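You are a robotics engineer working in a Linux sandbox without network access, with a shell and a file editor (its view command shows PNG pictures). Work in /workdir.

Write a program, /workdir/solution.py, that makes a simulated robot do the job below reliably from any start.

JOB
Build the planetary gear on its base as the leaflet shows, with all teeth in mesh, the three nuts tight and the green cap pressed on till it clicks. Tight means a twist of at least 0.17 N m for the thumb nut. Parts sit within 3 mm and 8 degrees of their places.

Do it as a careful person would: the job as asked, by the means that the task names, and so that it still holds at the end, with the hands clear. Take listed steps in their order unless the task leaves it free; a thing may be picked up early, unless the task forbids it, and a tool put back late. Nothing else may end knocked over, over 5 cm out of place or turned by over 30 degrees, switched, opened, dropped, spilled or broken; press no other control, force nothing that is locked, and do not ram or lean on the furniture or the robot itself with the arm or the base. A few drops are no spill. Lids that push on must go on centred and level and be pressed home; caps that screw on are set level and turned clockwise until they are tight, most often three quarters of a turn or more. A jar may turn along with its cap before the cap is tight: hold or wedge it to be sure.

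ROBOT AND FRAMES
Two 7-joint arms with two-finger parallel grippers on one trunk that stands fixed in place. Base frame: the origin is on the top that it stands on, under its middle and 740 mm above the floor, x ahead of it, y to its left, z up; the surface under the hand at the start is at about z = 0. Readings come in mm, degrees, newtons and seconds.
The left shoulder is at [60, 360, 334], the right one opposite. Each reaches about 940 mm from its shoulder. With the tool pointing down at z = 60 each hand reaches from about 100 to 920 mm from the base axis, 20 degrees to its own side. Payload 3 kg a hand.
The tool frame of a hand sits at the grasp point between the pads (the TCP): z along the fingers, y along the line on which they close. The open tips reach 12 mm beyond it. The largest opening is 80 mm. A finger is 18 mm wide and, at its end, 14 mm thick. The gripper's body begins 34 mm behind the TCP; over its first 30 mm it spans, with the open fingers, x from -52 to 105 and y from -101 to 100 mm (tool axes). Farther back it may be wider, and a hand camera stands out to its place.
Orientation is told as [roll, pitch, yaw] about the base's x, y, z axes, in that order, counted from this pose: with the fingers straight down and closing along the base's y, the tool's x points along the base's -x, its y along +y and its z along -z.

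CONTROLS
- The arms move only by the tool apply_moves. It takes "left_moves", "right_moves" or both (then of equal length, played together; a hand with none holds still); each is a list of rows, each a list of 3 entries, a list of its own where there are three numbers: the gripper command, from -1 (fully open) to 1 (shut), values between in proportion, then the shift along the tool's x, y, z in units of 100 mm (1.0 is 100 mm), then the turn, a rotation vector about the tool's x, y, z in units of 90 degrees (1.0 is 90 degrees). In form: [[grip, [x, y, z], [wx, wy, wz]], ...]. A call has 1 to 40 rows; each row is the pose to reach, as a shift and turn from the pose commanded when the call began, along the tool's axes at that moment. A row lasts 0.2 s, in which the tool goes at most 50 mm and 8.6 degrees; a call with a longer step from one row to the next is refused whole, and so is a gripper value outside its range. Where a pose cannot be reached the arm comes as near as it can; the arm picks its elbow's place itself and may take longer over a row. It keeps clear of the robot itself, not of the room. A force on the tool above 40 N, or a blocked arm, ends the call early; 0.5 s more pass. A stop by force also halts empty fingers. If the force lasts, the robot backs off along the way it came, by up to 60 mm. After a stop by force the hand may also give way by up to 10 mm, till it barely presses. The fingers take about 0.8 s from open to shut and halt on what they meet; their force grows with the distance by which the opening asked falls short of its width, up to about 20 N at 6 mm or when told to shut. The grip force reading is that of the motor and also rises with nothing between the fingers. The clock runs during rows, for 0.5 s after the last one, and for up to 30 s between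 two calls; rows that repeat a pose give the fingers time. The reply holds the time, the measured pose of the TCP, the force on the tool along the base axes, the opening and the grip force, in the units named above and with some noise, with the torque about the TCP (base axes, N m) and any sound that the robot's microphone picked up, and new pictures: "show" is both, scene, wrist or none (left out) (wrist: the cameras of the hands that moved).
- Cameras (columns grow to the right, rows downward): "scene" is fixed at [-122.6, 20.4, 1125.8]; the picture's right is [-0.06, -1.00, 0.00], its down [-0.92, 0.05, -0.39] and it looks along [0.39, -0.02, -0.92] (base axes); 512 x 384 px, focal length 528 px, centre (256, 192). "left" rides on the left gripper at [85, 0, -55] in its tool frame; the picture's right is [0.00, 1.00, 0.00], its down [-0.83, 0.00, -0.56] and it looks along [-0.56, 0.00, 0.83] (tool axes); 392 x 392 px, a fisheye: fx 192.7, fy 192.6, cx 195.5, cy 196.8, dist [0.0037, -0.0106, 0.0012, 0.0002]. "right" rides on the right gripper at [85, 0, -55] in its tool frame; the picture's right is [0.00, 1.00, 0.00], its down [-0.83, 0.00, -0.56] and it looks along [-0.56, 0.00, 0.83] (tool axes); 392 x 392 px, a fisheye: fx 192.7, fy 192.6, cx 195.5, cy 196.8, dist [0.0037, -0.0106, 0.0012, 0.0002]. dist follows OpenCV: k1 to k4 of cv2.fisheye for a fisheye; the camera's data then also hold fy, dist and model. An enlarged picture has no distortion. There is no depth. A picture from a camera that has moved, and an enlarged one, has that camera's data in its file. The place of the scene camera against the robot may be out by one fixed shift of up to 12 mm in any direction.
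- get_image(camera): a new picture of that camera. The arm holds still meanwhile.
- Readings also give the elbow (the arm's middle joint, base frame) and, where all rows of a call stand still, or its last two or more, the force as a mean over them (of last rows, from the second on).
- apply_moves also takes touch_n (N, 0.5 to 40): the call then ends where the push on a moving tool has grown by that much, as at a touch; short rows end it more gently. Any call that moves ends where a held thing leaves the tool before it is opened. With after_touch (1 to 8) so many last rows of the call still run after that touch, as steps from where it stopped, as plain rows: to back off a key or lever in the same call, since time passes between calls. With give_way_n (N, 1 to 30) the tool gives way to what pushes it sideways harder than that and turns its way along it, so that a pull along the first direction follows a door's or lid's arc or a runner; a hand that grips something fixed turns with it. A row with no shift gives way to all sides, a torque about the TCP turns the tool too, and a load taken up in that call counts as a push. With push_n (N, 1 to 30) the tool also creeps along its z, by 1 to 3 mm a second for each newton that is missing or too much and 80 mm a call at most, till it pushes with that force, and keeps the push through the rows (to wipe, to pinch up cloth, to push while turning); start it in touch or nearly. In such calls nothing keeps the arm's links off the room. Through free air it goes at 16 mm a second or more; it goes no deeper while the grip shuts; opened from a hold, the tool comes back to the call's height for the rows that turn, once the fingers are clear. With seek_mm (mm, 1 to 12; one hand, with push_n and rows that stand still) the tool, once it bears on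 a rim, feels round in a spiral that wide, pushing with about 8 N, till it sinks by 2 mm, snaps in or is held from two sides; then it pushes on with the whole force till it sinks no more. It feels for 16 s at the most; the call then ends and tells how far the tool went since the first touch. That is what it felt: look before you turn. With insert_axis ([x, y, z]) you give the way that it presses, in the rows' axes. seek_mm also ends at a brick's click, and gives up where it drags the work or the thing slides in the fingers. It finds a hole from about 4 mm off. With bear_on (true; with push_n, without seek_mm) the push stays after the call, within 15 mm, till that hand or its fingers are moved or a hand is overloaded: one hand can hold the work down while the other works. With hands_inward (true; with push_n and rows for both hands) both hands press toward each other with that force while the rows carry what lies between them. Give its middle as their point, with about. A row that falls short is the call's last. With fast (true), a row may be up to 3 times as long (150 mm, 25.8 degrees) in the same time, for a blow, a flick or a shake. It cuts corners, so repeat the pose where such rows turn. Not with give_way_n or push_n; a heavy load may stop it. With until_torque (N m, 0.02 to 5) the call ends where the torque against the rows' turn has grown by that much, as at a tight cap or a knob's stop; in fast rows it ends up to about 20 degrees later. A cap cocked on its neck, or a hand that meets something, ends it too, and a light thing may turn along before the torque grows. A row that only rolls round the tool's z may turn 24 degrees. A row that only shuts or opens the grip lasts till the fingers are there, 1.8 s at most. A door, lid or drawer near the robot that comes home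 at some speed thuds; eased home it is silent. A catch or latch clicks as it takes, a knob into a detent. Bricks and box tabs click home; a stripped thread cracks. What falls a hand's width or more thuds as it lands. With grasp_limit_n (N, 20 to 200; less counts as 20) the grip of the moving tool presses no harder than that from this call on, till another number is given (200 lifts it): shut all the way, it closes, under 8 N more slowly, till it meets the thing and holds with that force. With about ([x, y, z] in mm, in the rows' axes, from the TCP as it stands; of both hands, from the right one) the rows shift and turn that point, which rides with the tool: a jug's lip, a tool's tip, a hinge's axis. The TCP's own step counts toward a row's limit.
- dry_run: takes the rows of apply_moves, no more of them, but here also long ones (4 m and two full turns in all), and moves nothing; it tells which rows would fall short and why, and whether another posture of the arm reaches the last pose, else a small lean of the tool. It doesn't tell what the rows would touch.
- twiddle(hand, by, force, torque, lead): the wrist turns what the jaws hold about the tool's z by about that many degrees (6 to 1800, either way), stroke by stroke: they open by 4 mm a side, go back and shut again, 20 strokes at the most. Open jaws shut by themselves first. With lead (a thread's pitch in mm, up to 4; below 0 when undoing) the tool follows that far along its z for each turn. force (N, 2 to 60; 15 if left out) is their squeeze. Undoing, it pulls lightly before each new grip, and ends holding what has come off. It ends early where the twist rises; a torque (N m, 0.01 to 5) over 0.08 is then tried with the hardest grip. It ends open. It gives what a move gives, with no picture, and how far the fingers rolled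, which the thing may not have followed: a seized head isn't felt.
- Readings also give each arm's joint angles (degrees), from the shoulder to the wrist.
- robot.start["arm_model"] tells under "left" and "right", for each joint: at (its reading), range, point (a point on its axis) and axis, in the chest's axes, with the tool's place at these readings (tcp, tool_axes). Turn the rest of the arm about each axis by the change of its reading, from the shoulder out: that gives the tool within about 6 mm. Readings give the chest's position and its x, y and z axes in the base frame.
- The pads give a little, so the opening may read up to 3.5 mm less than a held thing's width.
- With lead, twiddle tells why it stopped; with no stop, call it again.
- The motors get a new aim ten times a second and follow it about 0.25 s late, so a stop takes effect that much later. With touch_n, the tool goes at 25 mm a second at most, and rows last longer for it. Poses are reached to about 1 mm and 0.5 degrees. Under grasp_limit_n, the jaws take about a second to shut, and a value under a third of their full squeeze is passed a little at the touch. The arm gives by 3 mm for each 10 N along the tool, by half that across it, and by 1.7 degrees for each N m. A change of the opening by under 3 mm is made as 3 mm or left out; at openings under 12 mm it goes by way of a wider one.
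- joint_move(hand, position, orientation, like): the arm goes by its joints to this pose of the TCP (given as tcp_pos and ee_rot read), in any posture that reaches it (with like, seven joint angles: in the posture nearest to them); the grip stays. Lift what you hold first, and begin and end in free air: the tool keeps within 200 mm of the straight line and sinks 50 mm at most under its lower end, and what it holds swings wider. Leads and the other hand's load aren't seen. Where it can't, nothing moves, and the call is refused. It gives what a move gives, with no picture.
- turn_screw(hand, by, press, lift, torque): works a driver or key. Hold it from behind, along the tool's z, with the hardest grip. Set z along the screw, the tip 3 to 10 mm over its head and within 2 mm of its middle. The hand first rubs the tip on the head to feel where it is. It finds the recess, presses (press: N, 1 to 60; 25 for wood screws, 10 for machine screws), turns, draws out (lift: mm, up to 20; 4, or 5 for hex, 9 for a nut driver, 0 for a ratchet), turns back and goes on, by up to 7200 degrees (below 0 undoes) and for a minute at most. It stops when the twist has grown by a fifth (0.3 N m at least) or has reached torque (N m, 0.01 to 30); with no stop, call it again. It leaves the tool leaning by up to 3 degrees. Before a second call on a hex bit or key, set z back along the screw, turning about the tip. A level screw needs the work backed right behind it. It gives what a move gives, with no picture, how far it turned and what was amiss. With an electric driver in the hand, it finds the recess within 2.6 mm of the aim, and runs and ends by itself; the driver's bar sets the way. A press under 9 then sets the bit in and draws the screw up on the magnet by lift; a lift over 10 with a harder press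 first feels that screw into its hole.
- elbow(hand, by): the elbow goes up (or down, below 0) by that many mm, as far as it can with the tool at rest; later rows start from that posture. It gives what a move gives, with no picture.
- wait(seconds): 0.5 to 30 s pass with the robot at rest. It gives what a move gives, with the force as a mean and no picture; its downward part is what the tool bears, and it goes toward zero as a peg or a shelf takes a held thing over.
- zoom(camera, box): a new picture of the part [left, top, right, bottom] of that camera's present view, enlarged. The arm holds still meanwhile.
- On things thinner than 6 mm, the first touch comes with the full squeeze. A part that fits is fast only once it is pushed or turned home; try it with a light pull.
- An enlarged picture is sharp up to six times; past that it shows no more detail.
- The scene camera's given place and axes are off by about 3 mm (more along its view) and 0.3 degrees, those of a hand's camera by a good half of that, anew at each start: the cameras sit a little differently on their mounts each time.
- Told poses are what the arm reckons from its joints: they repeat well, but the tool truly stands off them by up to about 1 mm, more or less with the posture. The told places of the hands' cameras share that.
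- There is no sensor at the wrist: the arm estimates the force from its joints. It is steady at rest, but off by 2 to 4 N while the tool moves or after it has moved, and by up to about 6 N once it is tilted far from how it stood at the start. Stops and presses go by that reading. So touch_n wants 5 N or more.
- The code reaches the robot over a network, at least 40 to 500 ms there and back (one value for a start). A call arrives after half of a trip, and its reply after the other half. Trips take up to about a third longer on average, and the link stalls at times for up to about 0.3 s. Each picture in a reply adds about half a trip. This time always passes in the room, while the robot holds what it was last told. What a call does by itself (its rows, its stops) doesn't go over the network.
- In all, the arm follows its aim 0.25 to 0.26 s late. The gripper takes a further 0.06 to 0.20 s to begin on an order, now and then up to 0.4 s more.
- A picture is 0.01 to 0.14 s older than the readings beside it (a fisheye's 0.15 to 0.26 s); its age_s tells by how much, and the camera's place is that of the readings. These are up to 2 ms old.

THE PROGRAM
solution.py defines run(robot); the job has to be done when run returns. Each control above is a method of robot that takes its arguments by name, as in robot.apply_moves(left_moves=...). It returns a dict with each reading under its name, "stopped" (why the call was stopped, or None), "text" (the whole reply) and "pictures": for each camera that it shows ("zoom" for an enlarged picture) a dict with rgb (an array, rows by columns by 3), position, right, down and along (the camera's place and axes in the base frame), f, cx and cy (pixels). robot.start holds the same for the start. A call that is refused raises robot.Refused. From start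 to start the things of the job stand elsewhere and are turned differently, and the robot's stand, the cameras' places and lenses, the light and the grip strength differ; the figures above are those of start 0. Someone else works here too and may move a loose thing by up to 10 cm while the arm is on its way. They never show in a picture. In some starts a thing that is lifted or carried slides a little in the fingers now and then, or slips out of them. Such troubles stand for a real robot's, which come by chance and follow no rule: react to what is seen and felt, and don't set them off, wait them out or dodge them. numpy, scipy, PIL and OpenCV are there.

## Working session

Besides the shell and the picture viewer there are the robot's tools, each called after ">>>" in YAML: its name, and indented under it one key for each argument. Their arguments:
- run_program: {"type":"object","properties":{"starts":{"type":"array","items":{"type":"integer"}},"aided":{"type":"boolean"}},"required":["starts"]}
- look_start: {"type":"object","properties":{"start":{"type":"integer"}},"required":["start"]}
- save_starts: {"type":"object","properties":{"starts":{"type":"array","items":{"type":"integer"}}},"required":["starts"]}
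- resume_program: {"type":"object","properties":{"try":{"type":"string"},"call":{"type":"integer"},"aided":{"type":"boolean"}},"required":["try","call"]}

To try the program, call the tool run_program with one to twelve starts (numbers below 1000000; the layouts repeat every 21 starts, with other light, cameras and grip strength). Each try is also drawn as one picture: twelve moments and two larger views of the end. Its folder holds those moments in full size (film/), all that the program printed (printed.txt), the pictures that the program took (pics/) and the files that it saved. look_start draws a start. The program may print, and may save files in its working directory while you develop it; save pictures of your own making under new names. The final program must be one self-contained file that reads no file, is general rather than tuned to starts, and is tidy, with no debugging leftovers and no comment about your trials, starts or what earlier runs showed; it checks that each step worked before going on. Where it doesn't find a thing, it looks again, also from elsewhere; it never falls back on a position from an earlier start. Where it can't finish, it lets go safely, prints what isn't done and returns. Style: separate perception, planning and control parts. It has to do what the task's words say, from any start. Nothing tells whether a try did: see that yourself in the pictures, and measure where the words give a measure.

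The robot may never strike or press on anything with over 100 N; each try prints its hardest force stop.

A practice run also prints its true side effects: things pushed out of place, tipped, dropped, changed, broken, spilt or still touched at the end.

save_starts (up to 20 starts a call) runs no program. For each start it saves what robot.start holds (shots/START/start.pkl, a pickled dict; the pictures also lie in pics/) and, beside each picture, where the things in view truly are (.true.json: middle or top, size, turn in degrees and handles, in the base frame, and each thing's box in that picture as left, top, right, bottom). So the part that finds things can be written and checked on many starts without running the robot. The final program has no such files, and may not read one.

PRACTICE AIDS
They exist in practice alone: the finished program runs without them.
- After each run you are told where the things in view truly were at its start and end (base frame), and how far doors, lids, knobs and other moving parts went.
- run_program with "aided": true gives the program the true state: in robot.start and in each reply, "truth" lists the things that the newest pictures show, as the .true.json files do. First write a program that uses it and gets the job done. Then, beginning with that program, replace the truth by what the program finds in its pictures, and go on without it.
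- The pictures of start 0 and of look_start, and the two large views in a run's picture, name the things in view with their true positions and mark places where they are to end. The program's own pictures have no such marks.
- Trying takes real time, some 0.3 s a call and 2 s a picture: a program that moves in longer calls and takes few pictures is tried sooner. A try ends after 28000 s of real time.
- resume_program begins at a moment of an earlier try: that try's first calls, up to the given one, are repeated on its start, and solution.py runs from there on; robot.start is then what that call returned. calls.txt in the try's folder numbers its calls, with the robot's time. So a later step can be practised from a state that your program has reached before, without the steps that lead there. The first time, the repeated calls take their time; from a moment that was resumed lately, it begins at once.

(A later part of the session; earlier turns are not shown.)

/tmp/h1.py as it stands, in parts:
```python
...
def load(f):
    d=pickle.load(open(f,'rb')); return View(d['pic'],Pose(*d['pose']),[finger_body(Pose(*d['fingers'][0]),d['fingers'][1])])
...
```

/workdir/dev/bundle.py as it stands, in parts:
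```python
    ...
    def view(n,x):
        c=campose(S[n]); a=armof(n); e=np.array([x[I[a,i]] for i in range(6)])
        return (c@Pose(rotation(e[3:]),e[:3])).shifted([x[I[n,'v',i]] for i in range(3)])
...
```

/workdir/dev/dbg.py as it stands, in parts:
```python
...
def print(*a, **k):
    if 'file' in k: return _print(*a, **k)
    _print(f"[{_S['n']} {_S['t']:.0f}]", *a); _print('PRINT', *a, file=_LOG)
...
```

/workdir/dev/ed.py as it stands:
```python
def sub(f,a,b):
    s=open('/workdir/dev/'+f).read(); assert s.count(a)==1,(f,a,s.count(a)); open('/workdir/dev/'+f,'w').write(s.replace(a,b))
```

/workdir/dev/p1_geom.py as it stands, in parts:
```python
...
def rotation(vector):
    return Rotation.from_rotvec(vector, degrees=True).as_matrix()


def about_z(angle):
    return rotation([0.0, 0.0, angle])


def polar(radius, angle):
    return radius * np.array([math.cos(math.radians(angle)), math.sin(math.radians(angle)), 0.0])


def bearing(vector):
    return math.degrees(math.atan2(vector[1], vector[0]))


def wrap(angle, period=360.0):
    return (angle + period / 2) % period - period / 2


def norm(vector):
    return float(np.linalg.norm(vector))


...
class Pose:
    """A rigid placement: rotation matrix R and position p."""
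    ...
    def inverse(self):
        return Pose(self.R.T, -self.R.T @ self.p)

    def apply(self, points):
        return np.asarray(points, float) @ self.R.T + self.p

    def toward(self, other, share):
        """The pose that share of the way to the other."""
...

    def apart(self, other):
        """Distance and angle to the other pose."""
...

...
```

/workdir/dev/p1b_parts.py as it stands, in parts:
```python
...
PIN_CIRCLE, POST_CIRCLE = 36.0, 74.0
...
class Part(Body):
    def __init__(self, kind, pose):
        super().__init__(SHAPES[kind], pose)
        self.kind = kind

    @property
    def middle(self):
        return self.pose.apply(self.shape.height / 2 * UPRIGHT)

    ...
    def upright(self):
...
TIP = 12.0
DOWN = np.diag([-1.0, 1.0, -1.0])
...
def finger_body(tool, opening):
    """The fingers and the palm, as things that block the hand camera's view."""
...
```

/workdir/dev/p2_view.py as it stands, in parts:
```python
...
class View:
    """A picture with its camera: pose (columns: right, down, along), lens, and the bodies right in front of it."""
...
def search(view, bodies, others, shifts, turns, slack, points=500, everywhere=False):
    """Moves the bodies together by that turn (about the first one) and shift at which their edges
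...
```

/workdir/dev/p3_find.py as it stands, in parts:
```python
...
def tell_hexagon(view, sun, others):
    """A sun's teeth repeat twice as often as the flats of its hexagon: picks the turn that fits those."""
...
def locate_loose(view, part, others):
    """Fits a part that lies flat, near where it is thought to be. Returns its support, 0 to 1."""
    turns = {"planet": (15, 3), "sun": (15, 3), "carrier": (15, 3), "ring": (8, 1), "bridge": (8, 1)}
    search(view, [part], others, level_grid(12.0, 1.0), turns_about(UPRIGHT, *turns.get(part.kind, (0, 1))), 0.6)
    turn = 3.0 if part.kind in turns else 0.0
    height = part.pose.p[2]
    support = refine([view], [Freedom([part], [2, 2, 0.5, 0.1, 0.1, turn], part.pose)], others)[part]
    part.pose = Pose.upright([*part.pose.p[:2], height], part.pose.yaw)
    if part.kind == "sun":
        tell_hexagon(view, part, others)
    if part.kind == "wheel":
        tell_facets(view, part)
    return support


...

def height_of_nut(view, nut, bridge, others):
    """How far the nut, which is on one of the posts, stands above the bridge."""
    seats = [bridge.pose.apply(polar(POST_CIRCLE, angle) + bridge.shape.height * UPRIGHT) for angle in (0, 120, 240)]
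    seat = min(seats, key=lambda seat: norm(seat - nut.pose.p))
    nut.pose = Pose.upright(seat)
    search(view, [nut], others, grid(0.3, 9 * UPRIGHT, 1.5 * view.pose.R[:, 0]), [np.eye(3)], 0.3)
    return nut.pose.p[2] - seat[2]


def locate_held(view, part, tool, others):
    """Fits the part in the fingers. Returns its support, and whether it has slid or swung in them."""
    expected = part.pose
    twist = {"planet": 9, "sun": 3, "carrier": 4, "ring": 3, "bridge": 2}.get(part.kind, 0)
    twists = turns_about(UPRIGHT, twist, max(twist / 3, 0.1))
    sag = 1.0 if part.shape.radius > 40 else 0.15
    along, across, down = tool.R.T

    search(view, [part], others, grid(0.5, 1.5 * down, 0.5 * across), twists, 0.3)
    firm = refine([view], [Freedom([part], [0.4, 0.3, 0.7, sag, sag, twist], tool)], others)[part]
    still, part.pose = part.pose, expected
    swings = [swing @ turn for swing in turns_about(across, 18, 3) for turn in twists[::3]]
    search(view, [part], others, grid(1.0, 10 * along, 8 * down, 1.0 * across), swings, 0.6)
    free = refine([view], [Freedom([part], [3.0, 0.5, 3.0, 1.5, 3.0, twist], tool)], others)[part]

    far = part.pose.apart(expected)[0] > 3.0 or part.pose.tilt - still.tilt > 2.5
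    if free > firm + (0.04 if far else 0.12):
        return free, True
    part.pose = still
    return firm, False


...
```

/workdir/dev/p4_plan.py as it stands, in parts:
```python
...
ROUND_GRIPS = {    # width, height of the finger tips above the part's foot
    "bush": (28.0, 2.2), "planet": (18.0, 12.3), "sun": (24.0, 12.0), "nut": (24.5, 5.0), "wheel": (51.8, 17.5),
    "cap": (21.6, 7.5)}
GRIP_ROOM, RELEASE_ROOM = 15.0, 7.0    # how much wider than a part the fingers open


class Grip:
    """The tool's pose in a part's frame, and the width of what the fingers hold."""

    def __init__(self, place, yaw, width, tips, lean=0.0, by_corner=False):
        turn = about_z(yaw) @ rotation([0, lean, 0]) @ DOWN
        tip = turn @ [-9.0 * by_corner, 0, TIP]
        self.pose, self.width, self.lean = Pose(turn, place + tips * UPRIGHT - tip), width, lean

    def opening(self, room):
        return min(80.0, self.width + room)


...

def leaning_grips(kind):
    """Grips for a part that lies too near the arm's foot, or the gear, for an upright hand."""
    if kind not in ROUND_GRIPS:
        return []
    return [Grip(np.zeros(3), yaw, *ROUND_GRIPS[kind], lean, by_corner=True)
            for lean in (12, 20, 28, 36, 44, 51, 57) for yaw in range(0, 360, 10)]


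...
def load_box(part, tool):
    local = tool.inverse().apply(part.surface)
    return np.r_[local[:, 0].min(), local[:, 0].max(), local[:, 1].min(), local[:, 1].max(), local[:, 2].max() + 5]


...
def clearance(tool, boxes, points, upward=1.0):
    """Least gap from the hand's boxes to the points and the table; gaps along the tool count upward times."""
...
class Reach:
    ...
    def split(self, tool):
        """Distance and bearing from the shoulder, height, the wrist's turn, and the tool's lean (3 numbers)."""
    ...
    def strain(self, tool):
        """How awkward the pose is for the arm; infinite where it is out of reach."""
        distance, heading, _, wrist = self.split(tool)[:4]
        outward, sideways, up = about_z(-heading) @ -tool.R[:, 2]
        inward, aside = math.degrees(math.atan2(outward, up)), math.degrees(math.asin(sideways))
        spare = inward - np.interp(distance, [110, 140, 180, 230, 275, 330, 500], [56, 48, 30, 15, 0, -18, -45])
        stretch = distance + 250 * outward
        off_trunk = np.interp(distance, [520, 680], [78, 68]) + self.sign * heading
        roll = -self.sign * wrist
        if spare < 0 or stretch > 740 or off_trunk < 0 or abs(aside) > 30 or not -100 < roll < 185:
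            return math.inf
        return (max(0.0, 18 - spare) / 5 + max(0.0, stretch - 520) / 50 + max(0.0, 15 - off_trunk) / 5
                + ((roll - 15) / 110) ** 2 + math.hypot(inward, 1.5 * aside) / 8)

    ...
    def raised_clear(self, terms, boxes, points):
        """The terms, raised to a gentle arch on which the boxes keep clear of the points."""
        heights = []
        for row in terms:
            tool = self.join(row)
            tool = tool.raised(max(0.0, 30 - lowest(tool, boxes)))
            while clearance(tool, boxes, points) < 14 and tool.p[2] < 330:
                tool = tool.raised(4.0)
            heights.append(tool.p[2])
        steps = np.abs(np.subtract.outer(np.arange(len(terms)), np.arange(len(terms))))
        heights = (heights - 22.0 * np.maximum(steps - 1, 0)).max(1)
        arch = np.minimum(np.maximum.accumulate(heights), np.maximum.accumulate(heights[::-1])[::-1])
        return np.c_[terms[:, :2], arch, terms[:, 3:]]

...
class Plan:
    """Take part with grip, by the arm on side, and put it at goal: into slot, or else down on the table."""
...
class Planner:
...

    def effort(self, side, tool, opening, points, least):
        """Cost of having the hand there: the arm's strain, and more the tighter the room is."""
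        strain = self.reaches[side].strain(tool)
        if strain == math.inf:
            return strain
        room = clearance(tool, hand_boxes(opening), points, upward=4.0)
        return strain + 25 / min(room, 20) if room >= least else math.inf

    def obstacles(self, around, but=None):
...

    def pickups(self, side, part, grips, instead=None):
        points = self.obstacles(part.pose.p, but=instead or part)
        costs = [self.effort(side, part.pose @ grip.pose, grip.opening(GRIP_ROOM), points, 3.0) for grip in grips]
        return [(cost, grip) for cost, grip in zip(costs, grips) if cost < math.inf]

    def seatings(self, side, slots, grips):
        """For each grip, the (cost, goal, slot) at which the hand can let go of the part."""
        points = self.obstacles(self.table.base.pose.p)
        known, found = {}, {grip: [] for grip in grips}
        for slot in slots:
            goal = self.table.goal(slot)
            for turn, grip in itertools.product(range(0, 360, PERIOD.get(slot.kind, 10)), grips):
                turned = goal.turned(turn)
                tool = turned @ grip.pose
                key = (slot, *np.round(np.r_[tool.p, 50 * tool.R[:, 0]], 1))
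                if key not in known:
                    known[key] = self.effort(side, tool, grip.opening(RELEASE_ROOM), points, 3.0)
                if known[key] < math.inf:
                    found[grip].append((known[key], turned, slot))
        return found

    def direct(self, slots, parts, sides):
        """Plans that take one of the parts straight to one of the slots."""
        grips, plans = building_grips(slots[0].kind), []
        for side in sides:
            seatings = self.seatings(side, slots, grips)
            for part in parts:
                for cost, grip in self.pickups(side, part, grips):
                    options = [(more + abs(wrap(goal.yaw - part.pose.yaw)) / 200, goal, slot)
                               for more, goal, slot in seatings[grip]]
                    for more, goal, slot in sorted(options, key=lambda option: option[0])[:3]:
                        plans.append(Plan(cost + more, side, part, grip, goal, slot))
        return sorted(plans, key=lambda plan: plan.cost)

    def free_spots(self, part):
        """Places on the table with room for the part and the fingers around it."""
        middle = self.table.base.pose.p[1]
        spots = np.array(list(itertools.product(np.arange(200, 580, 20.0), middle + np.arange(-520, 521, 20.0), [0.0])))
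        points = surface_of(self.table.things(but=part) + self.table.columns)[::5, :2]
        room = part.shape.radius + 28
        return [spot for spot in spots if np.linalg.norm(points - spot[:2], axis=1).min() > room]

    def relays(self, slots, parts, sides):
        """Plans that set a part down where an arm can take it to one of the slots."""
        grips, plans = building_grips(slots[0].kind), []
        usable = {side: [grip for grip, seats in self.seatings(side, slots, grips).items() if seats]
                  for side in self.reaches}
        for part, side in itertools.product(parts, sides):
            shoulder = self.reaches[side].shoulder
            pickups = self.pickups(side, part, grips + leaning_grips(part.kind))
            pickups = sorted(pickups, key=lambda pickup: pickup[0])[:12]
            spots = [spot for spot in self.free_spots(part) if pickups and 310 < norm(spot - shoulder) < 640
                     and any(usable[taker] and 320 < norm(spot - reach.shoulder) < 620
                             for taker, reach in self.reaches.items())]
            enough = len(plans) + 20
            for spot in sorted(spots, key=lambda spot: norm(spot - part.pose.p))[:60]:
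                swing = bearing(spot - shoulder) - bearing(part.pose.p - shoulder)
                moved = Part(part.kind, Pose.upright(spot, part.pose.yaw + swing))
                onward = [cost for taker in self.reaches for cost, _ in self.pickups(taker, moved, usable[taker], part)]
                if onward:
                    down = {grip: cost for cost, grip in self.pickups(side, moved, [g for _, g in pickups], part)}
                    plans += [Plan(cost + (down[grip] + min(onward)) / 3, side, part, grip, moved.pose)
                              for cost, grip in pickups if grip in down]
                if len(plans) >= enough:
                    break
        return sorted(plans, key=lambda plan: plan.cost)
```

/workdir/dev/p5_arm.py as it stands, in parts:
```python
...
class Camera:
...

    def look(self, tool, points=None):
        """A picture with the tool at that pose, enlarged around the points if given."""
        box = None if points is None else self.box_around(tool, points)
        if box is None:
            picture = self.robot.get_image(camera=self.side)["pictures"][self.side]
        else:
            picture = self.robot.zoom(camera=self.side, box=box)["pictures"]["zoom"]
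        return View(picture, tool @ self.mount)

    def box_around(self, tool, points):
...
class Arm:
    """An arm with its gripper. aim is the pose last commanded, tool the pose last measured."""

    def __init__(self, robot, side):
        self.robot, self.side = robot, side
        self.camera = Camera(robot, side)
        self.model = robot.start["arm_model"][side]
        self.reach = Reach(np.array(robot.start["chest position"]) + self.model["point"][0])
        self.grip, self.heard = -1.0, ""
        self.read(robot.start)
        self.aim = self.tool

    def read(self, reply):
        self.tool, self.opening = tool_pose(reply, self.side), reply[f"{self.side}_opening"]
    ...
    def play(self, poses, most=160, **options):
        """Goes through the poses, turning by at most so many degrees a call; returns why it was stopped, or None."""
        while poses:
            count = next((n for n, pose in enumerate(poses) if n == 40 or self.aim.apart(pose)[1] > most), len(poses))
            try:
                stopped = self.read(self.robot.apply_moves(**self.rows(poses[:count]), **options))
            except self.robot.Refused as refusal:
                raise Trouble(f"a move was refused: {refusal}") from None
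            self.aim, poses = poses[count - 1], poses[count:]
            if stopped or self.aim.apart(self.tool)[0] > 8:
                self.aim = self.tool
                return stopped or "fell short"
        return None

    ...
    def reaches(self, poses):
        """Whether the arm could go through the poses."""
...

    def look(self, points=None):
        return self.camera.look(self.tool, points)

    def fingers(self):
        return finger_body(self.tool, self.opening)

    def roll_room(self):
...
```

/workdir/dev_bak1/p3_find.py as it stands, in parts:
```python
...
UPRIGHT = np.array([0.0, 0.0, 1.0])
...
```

```bash
cd /workdir/dev; python3 - <<'E'
from ed import sub
sub('p1b_parts.py','''        self.kind = kind

    @property
    def middle''','''        self.kind = kind
        self.doubtful = False    # whether it may have tumbled since it was last seen

    @property
    def middle''')
# ---------------- planning
sub('p4_plan.py','''GRIP_ROOM, RELEASE_ROOM = 15.0, 7.0    # how much wider than a part the fingers open
''','''RIMS = {    # width, and height of its middle, of a round part's widest section
    "bush": (28.0, 4.5), "planet": (40.5, 5.0), "sun": (40.5, 5.0), "nut": (24.5, 8.6), "wheel": (51.8, 22.0),
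    "cap": (21.6, 10.3)}
WIDE_ROOM, NARROW_ROOM = 15.0, 7.0    # how much wider than a part the fingers open
LEAST_LEAN, MOST_LEAN = -24, 57       # near the table; the camera rises as the hand leans
''')
sub('p4_plan.py','''    """The tool's pose in a part's frame, and the width of what the fingers hold."""''','''    """The tool's pose in a part's frame, and the width of what the fingers hold.
    tips: their height above place; by_corner: leaning pads hold the part near their lowest corner."""''')
sub('p4_plan.py','''        tip = turn @ [-9.0 * by_corner, 0, TIP]
        self.pose, self.width, self.lean = Pose(turn, place + tips * UPRIGHT - tip), width, lean
''','''        aside = 9.0 * np.clip(lean / 40, -1, 1) * by_corner
        rise = (9.0 - abs(aside)) * math.sin(math.radians(abs(lean))) * by_corner
        self.pose = Pose(turn, place + (tips + rise) * UPRIGHT - turn @ [-aside, 0, TIP])
        self.width, self.lean = width, lean
''')
sub('p4_plan.py','''def leaning_grips(kind):
    """Grips for a part that lies too near the arm's foot, or the gear, for an upright hand."""
    if kind not in ROUND_GRIPS:
        return []
    return [Grip(np.zeros(3), yaw, *ROUND_GRIPS[kind], lean, by_corner=True)
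            for lean in (12, 20, 28, 36, 44, 51, 57) for yaw in range(0, 360, 10)]
''','''def spare_grips(kind):
    """Grips for a part that lies too near the arm's foot, or the gear, for the others."""
    if kind == "carrier":    # by one pin
        return [Grip(polar(PIN_CIRCLE, a), yaw, 8.0, 9.0, lean)
                for a in (0, 120, 240) for yaw in range(0, 360, 15) for lean in (-15, 0, 15, 30)]
    if kind == "bridge":     # by a lug
        return [Grip(polar(POST_CIRCLE, a), a + flip, 19.0, 4.0, lean, by_corner=True)
                for a in (0, 120, 240) for flip in (0, 180) for lean in (-15, 0, 15, 30)]
    return [Grip(np.zeros(3), yaw, *ROUND_GRIPS[kind], lean, by_corner=True) for yaw in range(0, 360, 10)
            for lean in (LEAST_LEAN, -12, 12, 20, 28, 36, 44, 51, MOST_LEAN) if kind in ROUND_GRIPS]


def righting_grips(part):
    """Grips across a round part that lies on its side or head, such that a change of lean turns it upward."""
    if part.kind not in RIMS:
        return []
    width, height = RIMS[part.kind]
    heading = bearing(part.pose.R[:, 2])
    yaws = range(0, 360, 15) if part.pose.tilt > 168 else (heading, heading + 180)
    grips = [Grip(part.pose.apply(height * UPRIGHT), yaw, width, -depth, lean, by_corner=True)
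             for yaw in yaws for lean in (LEAST_LEAN, -12, 0, 15, 30) for depth in (5.0, 3.0)]
    for grip in grips:
        grip.pose = part.pose.inverse() @ grip.pose
    return grips


def righting_lean(in_tool):
    """The hand's lean at which a part that it holds would be upright."""
    axis = DOWN @ in_tool.R[:, 2]
    return wrap(-math.degrees(math.atan2(axis[0], axis[2])) - 16) + 16
''')
sub('p4_plan.py',"local[:, 2].max() + 5]","local[:, 2].max()]")
sub('p4_plan.py',"while clearance(tool, boxes, points) < 14 and","while clearance(tool, boxes, points) < 12 and")
sub('p4_plan.py',"if spare < 0 or stretch > 740 or off_trunk < 0 or abs(aside) > 30 or not -100 < roll < 185:","if up < 0.45 or spare < 0 or stretch > 740 or off_trunk < 0 or abs(aside) > 30 or not -100 < roll < 185:")
sub('p4_plan.py','''    def effort(self, side, tool, opening, points, least):''','''    def effort(self, side, tool, opening, points):''')
sub('p4_plan.py',"if room >= least else math.inf","if room >= 3.0 else math.inf")
sub('p4_plan.py','''    def pickups(self, side, part, grips, instead=None):
        points = self.obstacles(part.pose.p, but=instead or part)
        costs = [self.effort(side, part.pose @ grip.pose, grip.opening(GRIP_ROOM), points, 3.0) for grip in grips]
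        return [(cost, grip) for cost, grip in zip(costs, grips) if cost < math.inf]
''','''    def approach(self, side, part, grip, points):
        """(cost, opening) of coming down around the part; in a tight place the fingers open less."""
        for extra, room in ((0.0, WIDE_ROOM), (4.0, NARROW_ROOM)):
            cost = extra + self.effort(side, part.pose @ grip.pose, grip.opening(room), points)
            if cost < math.inf:
                break
        return cost, grip.opening(room)

    def opening_for(self, plan):
        return self.approach(plan.side, plan.part, plan.grip, self.obstacles(plan.part.pose.p, but=plan.part))[1]

    def pickups(self, side, part, grips, instead=None):
        """The (cost, grip) of those grips by which the part can be taken, the easiest first."""
        points = self.obstacles(part.pose.p, but=instead or part)
        found = [(self.approach(side, part, grip, points)[0], grip) for grip in grips]
        return sorted((pickup for pickup in found if pickup[0] < math.inf), key=lambda pickup: pickup[0])
''')
sub('p4_plan.py','''    def seatings(self, side, slots, grips):
        """For each grip, the (cost, goal, slot) at which the hand can let go of the part."""
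        points = self.obstacles(self.table.base.pose.p)
''','''    def seatings(self, side, slots, grips, but):
        """For each grip, the (cost, goal, slot) at which the hand can let go of the part."""
        points = self.obstacles(self.table.base.pose.p, but)
''')
sub('p4_plan.py',"grip.opening(RELEASE_ROOM), points, 3.0)","grip.opening(NARROW_ROOM), points)")
sub('p4_plan.py',"seatings = self.seatings(side, slots, grips)\n","seatings = self.seatings(side, slots, grips, but=parts[0])\n")
sub('p4_plan.py',"self.seatings(side, slots, grips).items()","self.seatings(side, slots, grips, parts[0]).items()")
sub('p4_plan.py','''            pickups = self.pickups(side, part, grips + leaning_grips(part.kind))
            pickups = sorted(pickups, key=lambda pickup: pickup[0])[:12]
''','''            pickups = self.pickups(side, part, grips + spare_grips(part.kind))[:12]
''')
s=open('p4_plan.py').read()
s+='''
    def layings(self, side, part, in_tool, opening, spots):
        """(cost, pose) of the ways to put a held part down on one of the spots, as nearly upright as the hand can."""
        reach, found = self.reaches[side], []
        leans = {np.clip(righting_lean(in_tool), LEAST_LEAN, most) for most in (MOST_LEAN, 45, 30)}
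        for spot in [spot for spot in spots if 310 < norm(spot - reach.shoulder) < 560][:16]:
            points, heading = self.obstacles(spot, but=part), bearing(spot - reach.shoulder)
            for lean, wrist in itertools.product(leans, range(-90, 91, 30)):
                turn = about_z(heading + wrist) @ rotation([0, lean, 0]) @ DOWN @ in_tool.R
                lying = part.shape.surface @ turn.T
                pose = Pose(turn, spot - [*lying.mean(0)[:2], lying[:, 2].min()])
                cost = self.effort(side, pose @ in_tool.inverse(), opening, points)
                if cost < math.inf:
                    found.append((cost + pose.tilt / 2 + norm(spot - part.pose.p) / 100, pose))
        return sorted(found, key=lambda laying: laying[0])

    def rightings(self, slots, parts, sides):
        """Plans that turn a fallen part as far toward upright as one grip can."""
        def left_over(grip):
            lean = righting_lean(grip.pose.inverse())
            return abs(lean - np.clip(lean, LEAST_LEAN, MOST_LEAN))

        plans = []
        for part, side in itertools.product([part for part in parts if not part.upright], sides):
            spots = self.free_spots(part)
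            pickups = self.pickups(side, part, righting_grips(part))
            for cost, grip in sorted(pickups, key=lambda pickup: pickup[0] + left_over(pickup[1]) / 2)[:6]:
                layings = self.layings(side, part, grip.pose.inverse(), grip.opening(NARROW_ROOM), spots)
                plans += [Plan(cost + more, side, part, grip, pose) for more, pose in layings[:3]]
        return sorted(plans, key=lambda plan: plan.cost)
'''
open('p4_plan.py','w').write(s)
sub('p4_plan.py','''        """Places on the table with room for the part and the fingers around it."""''','''        """Places on the table with room for the part and the fingers around it, the nearest first."""''')
sub('p4_plan.py','''        return [spot for spot in spots if np.linalg.norm(points - spot[:2], axis=1).min() > room]
''','''        spots = [spot for spot in spots if np.linalg.norm(points - spot[:2], axis=1).min() > room]
        return sorted(spots, key=lambda spot: norm(spot - part.pose.p))
''')
sub('p4_plan.py',"for spot in sorted(spots, key=lambda spot: norm(spot - part.pose.p))[:60]:","for spot in spots[:60]:")
# ---------------- control
sub('p5_arm.py','''    def look(self, tool, points=None):
        """A picture with the tool at that pose, enlarged around the points if given."""''','''    def view(self, tool, opening, picture=None):
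        return View(picture or self.sample, tool @ self.mount, [finger_body(tool, opening)])

    def look(self, tool, opening, points=None):
        """A picture with the tool at that pose, enlarged around the points if given."""''')
sub('p5_arm.py','''        return View(picture, tool @ self.mount)
''','''        return self.view(tool, opening, picture)
''')
sub('p5_arm.py','''        return self.camera.look(self.tool, points)

    def fingers(self):
        return finger_body(self.tool, self.opening)
''','''        return self.camera.look(self.tool, self.opening, points)

    def twist(self):
        """How far the upper arm has turned away from the plain posture, in which the elbow is up."""
        return abs(self.joints[2])

    def untwist(self):
        """Takes the joints back to the plain posture; the tool, which must be in free air, ends where it is."""
        shoulder = self.reach.split(self.aim)[1] * self.model["axis"][0][2]
        orientation = Rotation.from_matrix(self.aim.R @ DOWN).as_euler("xyz", degrees=True)
        try:
            stopped = self.read(self.robot.joint_move(hand=self.side, position=self.aim.p.tolist(),
                                                      orientation=orientation.tolist(),
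                                                      like=[float(shoulder), -20, 0, 145, 0, 55, 0]))
        except self.robot.Refused:
            return
        if stopped or self.aim.apart(self.tool)[0] > 3:
            self.aim = self.tool
''')
sub('p5_arm.py','''    """An arm with its gripper. aim is the pose last commanded, tool the pose last measured."""''','''    """An arm with its gripper. aim is the pose last commanded, tool the pose last measured,
    and lately the pose of a moment before that."""''')
sub('p5_arm.py',"        self.aim = self.tool\n\n    def read","        self.aim = self.lately = self.tool\n\n    def read")
sub('p5_arm.py','''            self.aim, poses = poses[count - 1], poses[count:]
''','''            passed = [self.aim] * 3 + poses[:count]
            reached = max(2, np.argmin([norm(pose.p - self.tool.p) for pose in passed]))
            self.lately = passed[reached - 2].toward(passed[reached - 1], 0.5)
            self.aim, poses = poses[count - 1], poses[count:]
''')
sub('p5_arm.py','''    def look(self, points=None):''','''    def empty(self):
        return self.opening < 2.5

    def look(self, points=None):''')
sub('p3_find.py','''def locate_held(view, part, tool, others):''','''def locate_held(view, part, tool):''')
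s=open('p3_find.py').read()
i=s.index('def locate_held'); j=s.index('# ====',i)
s=s[:i]+s[i:j].replace('[part], others, grid','[part], [], grid').replace('tool)], others)[part]','tool)])[part]')+s[j:]
s=s.replace('def height_of_nut(view, nut, bridge, others):','def height_of_nut(view, nut, bridge):').replace('search(view, [nut], others, grid','search(view, [nut], [], grid')
open('p3_find.py','w').write(s)
sub('p3_find.py','''    if part.kind == "sun":
        tell_hexagon(views[0], part, others)
    return support
''','''    if part.kind == "sun":
        tell_hexagon(views[0], part, others)
    twins = [other for other in others if getattr(other, "kind", "") == part.kind]
    return 0.0 if any(norm(twin.middle - part.middle) < 8 for twin in twins) else support
''')
E
cat /tmp/h2a.txt /tmp/h2b.txt; python3 -c "
import pickle
d=pickle.load(open('/workdir/shots/9/start.pkl','rb')); print(d['arm_model']['right']['axis'][0],d['arm_model']['right']['range'])"
```

```text
bush 0 z 18 r 76 sup 0.65 err   0.2 axis   0.0   6s | sup 0.69 err   0.6 axis   0.0   1s
bush 20 z 21 r 96 sup 0.50 err   3.8 axis  19.1   5s | sup 0.86 err   1.0 axis   2.7   1s
bush 90 z 28 r 84 sup 0.79 err   0.7 axis   0.4   6s | sup 0.75 err   1.5 axis   3.6   1s
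planet 0 z 23 r 88 sup 0.88 err   7.7 axis 178.9  16s | sup 0.99 err   8.4 axis 179.5   3s
planet 35 z 57 r 74 sup 0.52 err   1.0 axis   1.2  16s | sup 0.72 err   1.1 axis   0.2   3s
planet 141 z 47 r 52 sup 0.67 err   0.2 axis   0.9  17s | sup 0.86 err   1.2 axis   0.6   3s
planet 180 z 15 r 127 sup 0.94 err   1.3 axis   0.6  16s | sup 0.98 err   0.5 axis   0.6   3s
planet 20 z 24 r 108 sup 0.60 err   1.3 axis   1.6  16s | sup 0.73 err   0.3 axis   0.6   3s
carrier 0 z 25 r 76 sup 0.60 err   1.1 axis   3.1  33s | sup 0.76 err   0.5 axis   0.0   7s
carrier 15 z 32 r 97 sup 0.67 err   0.4 axis   1.4  32s | sup 0.81 err   0.9 axis   0.2   7s
carrier 30 z 40 r 83 sup 0.70 err   0.2 axis   0.7  33s | sup 0.62 err   1.6 axis   1.5   7s
sun 25 z 33 r 84 sup 0.77 err   1.1 axis   0.7  17s | sup 0.86 err   0.7 axis   0.3   3s
[0.0, 0.0, 1.0] [[-164.0, 164.0], [-99.0, 99.0], [-164.0, 164.0], [6.0, 174.0], [-164.0, 164.0], [-33.0, 179.0], [-209.0, 119.0]]
```

```bash
cd /workdir/dev; ls -la; wc -l p*.py; cat build.py
```

```text
total 272
drwxr-xr-x 2 agent agent  4096 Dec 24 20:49 .
drwxr-xr-x 9 agent agent  4096 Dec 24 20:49 ..
-rw-r--r-- 1 agent agent 11681 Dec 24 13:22 X0.pkl
-rw-r--r-- 1 agent agent   771 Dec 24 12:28 b2.py
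-rw-r--r-- 1 agent agent   481 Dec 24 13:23 b3.py
-rw-r--r-- 1 agent agent   650 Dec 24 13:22 b4.py
-rw-r--r-- 1 agent agent   541 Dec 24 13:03 build.py
-rw-r--r-- 1 agent agent  3976 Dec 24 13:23 bundle.py
-rw-r--r-- 1 agent agent  1078 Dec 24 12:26 cal.py
-rw-r--r-- 1 agent agent  3159 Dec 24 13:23 cal_shapes.py
-rw-r--r-- 1 agent agent  2382 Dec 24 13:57 calb.py
-rw-r--r-- 1 agent agent  8607 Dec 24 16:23 dbg.py
-rw-r--r-- 1 agent agent  1494 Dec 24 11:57 e1.py
-rw-r--r-- 1 agent agent  1371 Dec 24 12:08 e2.py
-rw-r--r-- 1 agent agent  1344 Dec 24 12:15 e3.py
-rw-r--r-- 1 agent agent  1191 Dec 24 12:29 e4.py
-rw-r--r-- 1 agent agent  2618 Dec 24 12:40 e5.py
-rw-r--r-- 1 agent agent   143 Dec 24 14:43 ed.py
-rw-r--r-- 1 agent agent  1699 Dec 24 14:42 env.py
-rw-r--r-- 1 agent agent  1433 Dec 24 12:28 f1.py
-rw-r--r-- 1 agent agent  1601 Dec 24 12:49 f2.py
-rwxr-xr-x 1 agent agent   290 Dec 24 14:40 lg.sh
-rw-r--r-- 1 agent agent  2467 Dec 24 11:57 lib0.py
-rw-r--r-- 1 agent agent   487 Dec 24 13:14 mont.py
-rw-r--r-- 1 agent agent   524 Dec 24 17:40 p0_head.py
-rw-r--r-- 1 agent agent 10931 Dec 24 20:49 p1_geom.py
-rw-r--r-- 1 agent agent  5566 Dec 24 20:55 p1b_parts.py
-rw-r--r-- 1 agent agent 11386 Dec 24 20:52 p2_view.py
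-rw-r--r-- 1 agent agent 18219 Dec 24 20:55 p3_find.py
-rw-r--r-- 1 agent agent 20878 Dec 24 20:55 p4_plan.py
-rw-r--r-- 1 agent agent  9693 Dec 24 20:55 p5_arm.py
-rw-r--r-- 1 agent agent 18996 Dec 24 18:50 p6_job.py
-rw-r--r-- 1 agent agent  2401 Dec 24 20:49 render.py
-rw-r--r-- 1 agent agent  2112 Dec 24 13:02 t_plan.py
-rw-r--r-- 1 agent agent  1154 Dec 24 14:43 t_state.py
-rw-r--r-- 1 agent agent  1666 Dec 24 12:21 tools.py
-rw-r--r-- 1 agent agent   670 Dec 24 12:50 v1.py
-rw-r--r-- 1 agent agent  1973 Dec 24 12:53 v2.py
-rw-r--r-- 1 agent agent  1808 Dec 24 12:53 v3.py
-rw-r--r-- 1 agent agent  1822 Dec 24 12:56 v4.py
-rw-r--r-- 1 agent agent   216 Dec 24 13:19 v5.py
-rw-r--r-- 1 agent agent   520 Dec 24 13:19 v6.py
-rw-r--r-- 1 agent agent  1164 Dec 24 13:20 v7.py
-rw-r--r-- 1 agent agent   503 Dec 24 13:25 v8.py
   16 p0_head.py
  250 p1_geom.py
  118 p1b_parts.py
  213 p2_view.py
  335 p3_find.py
  377 p4_plan.py
  205 p5_arm.py
  403 p6_job.py
 1917 total
import sys,glob,argparse
ap=argparse.ArgumentParser(); ap.add_argument('--final',action='store_true'); ap.add_argument('--resume'); ap.add_argument('--stop'); ap.add_argument('--extra'); a=ap.parse_args()
s=''.join(open(f).read() for f in sorted(glob.glob('/workdir/dev/p[0-9]*.py')))
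if not a.final:
    s+=f'\nRESUME={a.resume!r}\nSTOP_AT={a.stop!r}\n'+open('/workdir/dev/dbg.py').read()
    if a.extra: s+=open(a.extra).read()
compile(s,'solution.py','exec'); open('/workdir/solution.py','w').write(s); print(len(s.splitlines()),'lines')
```

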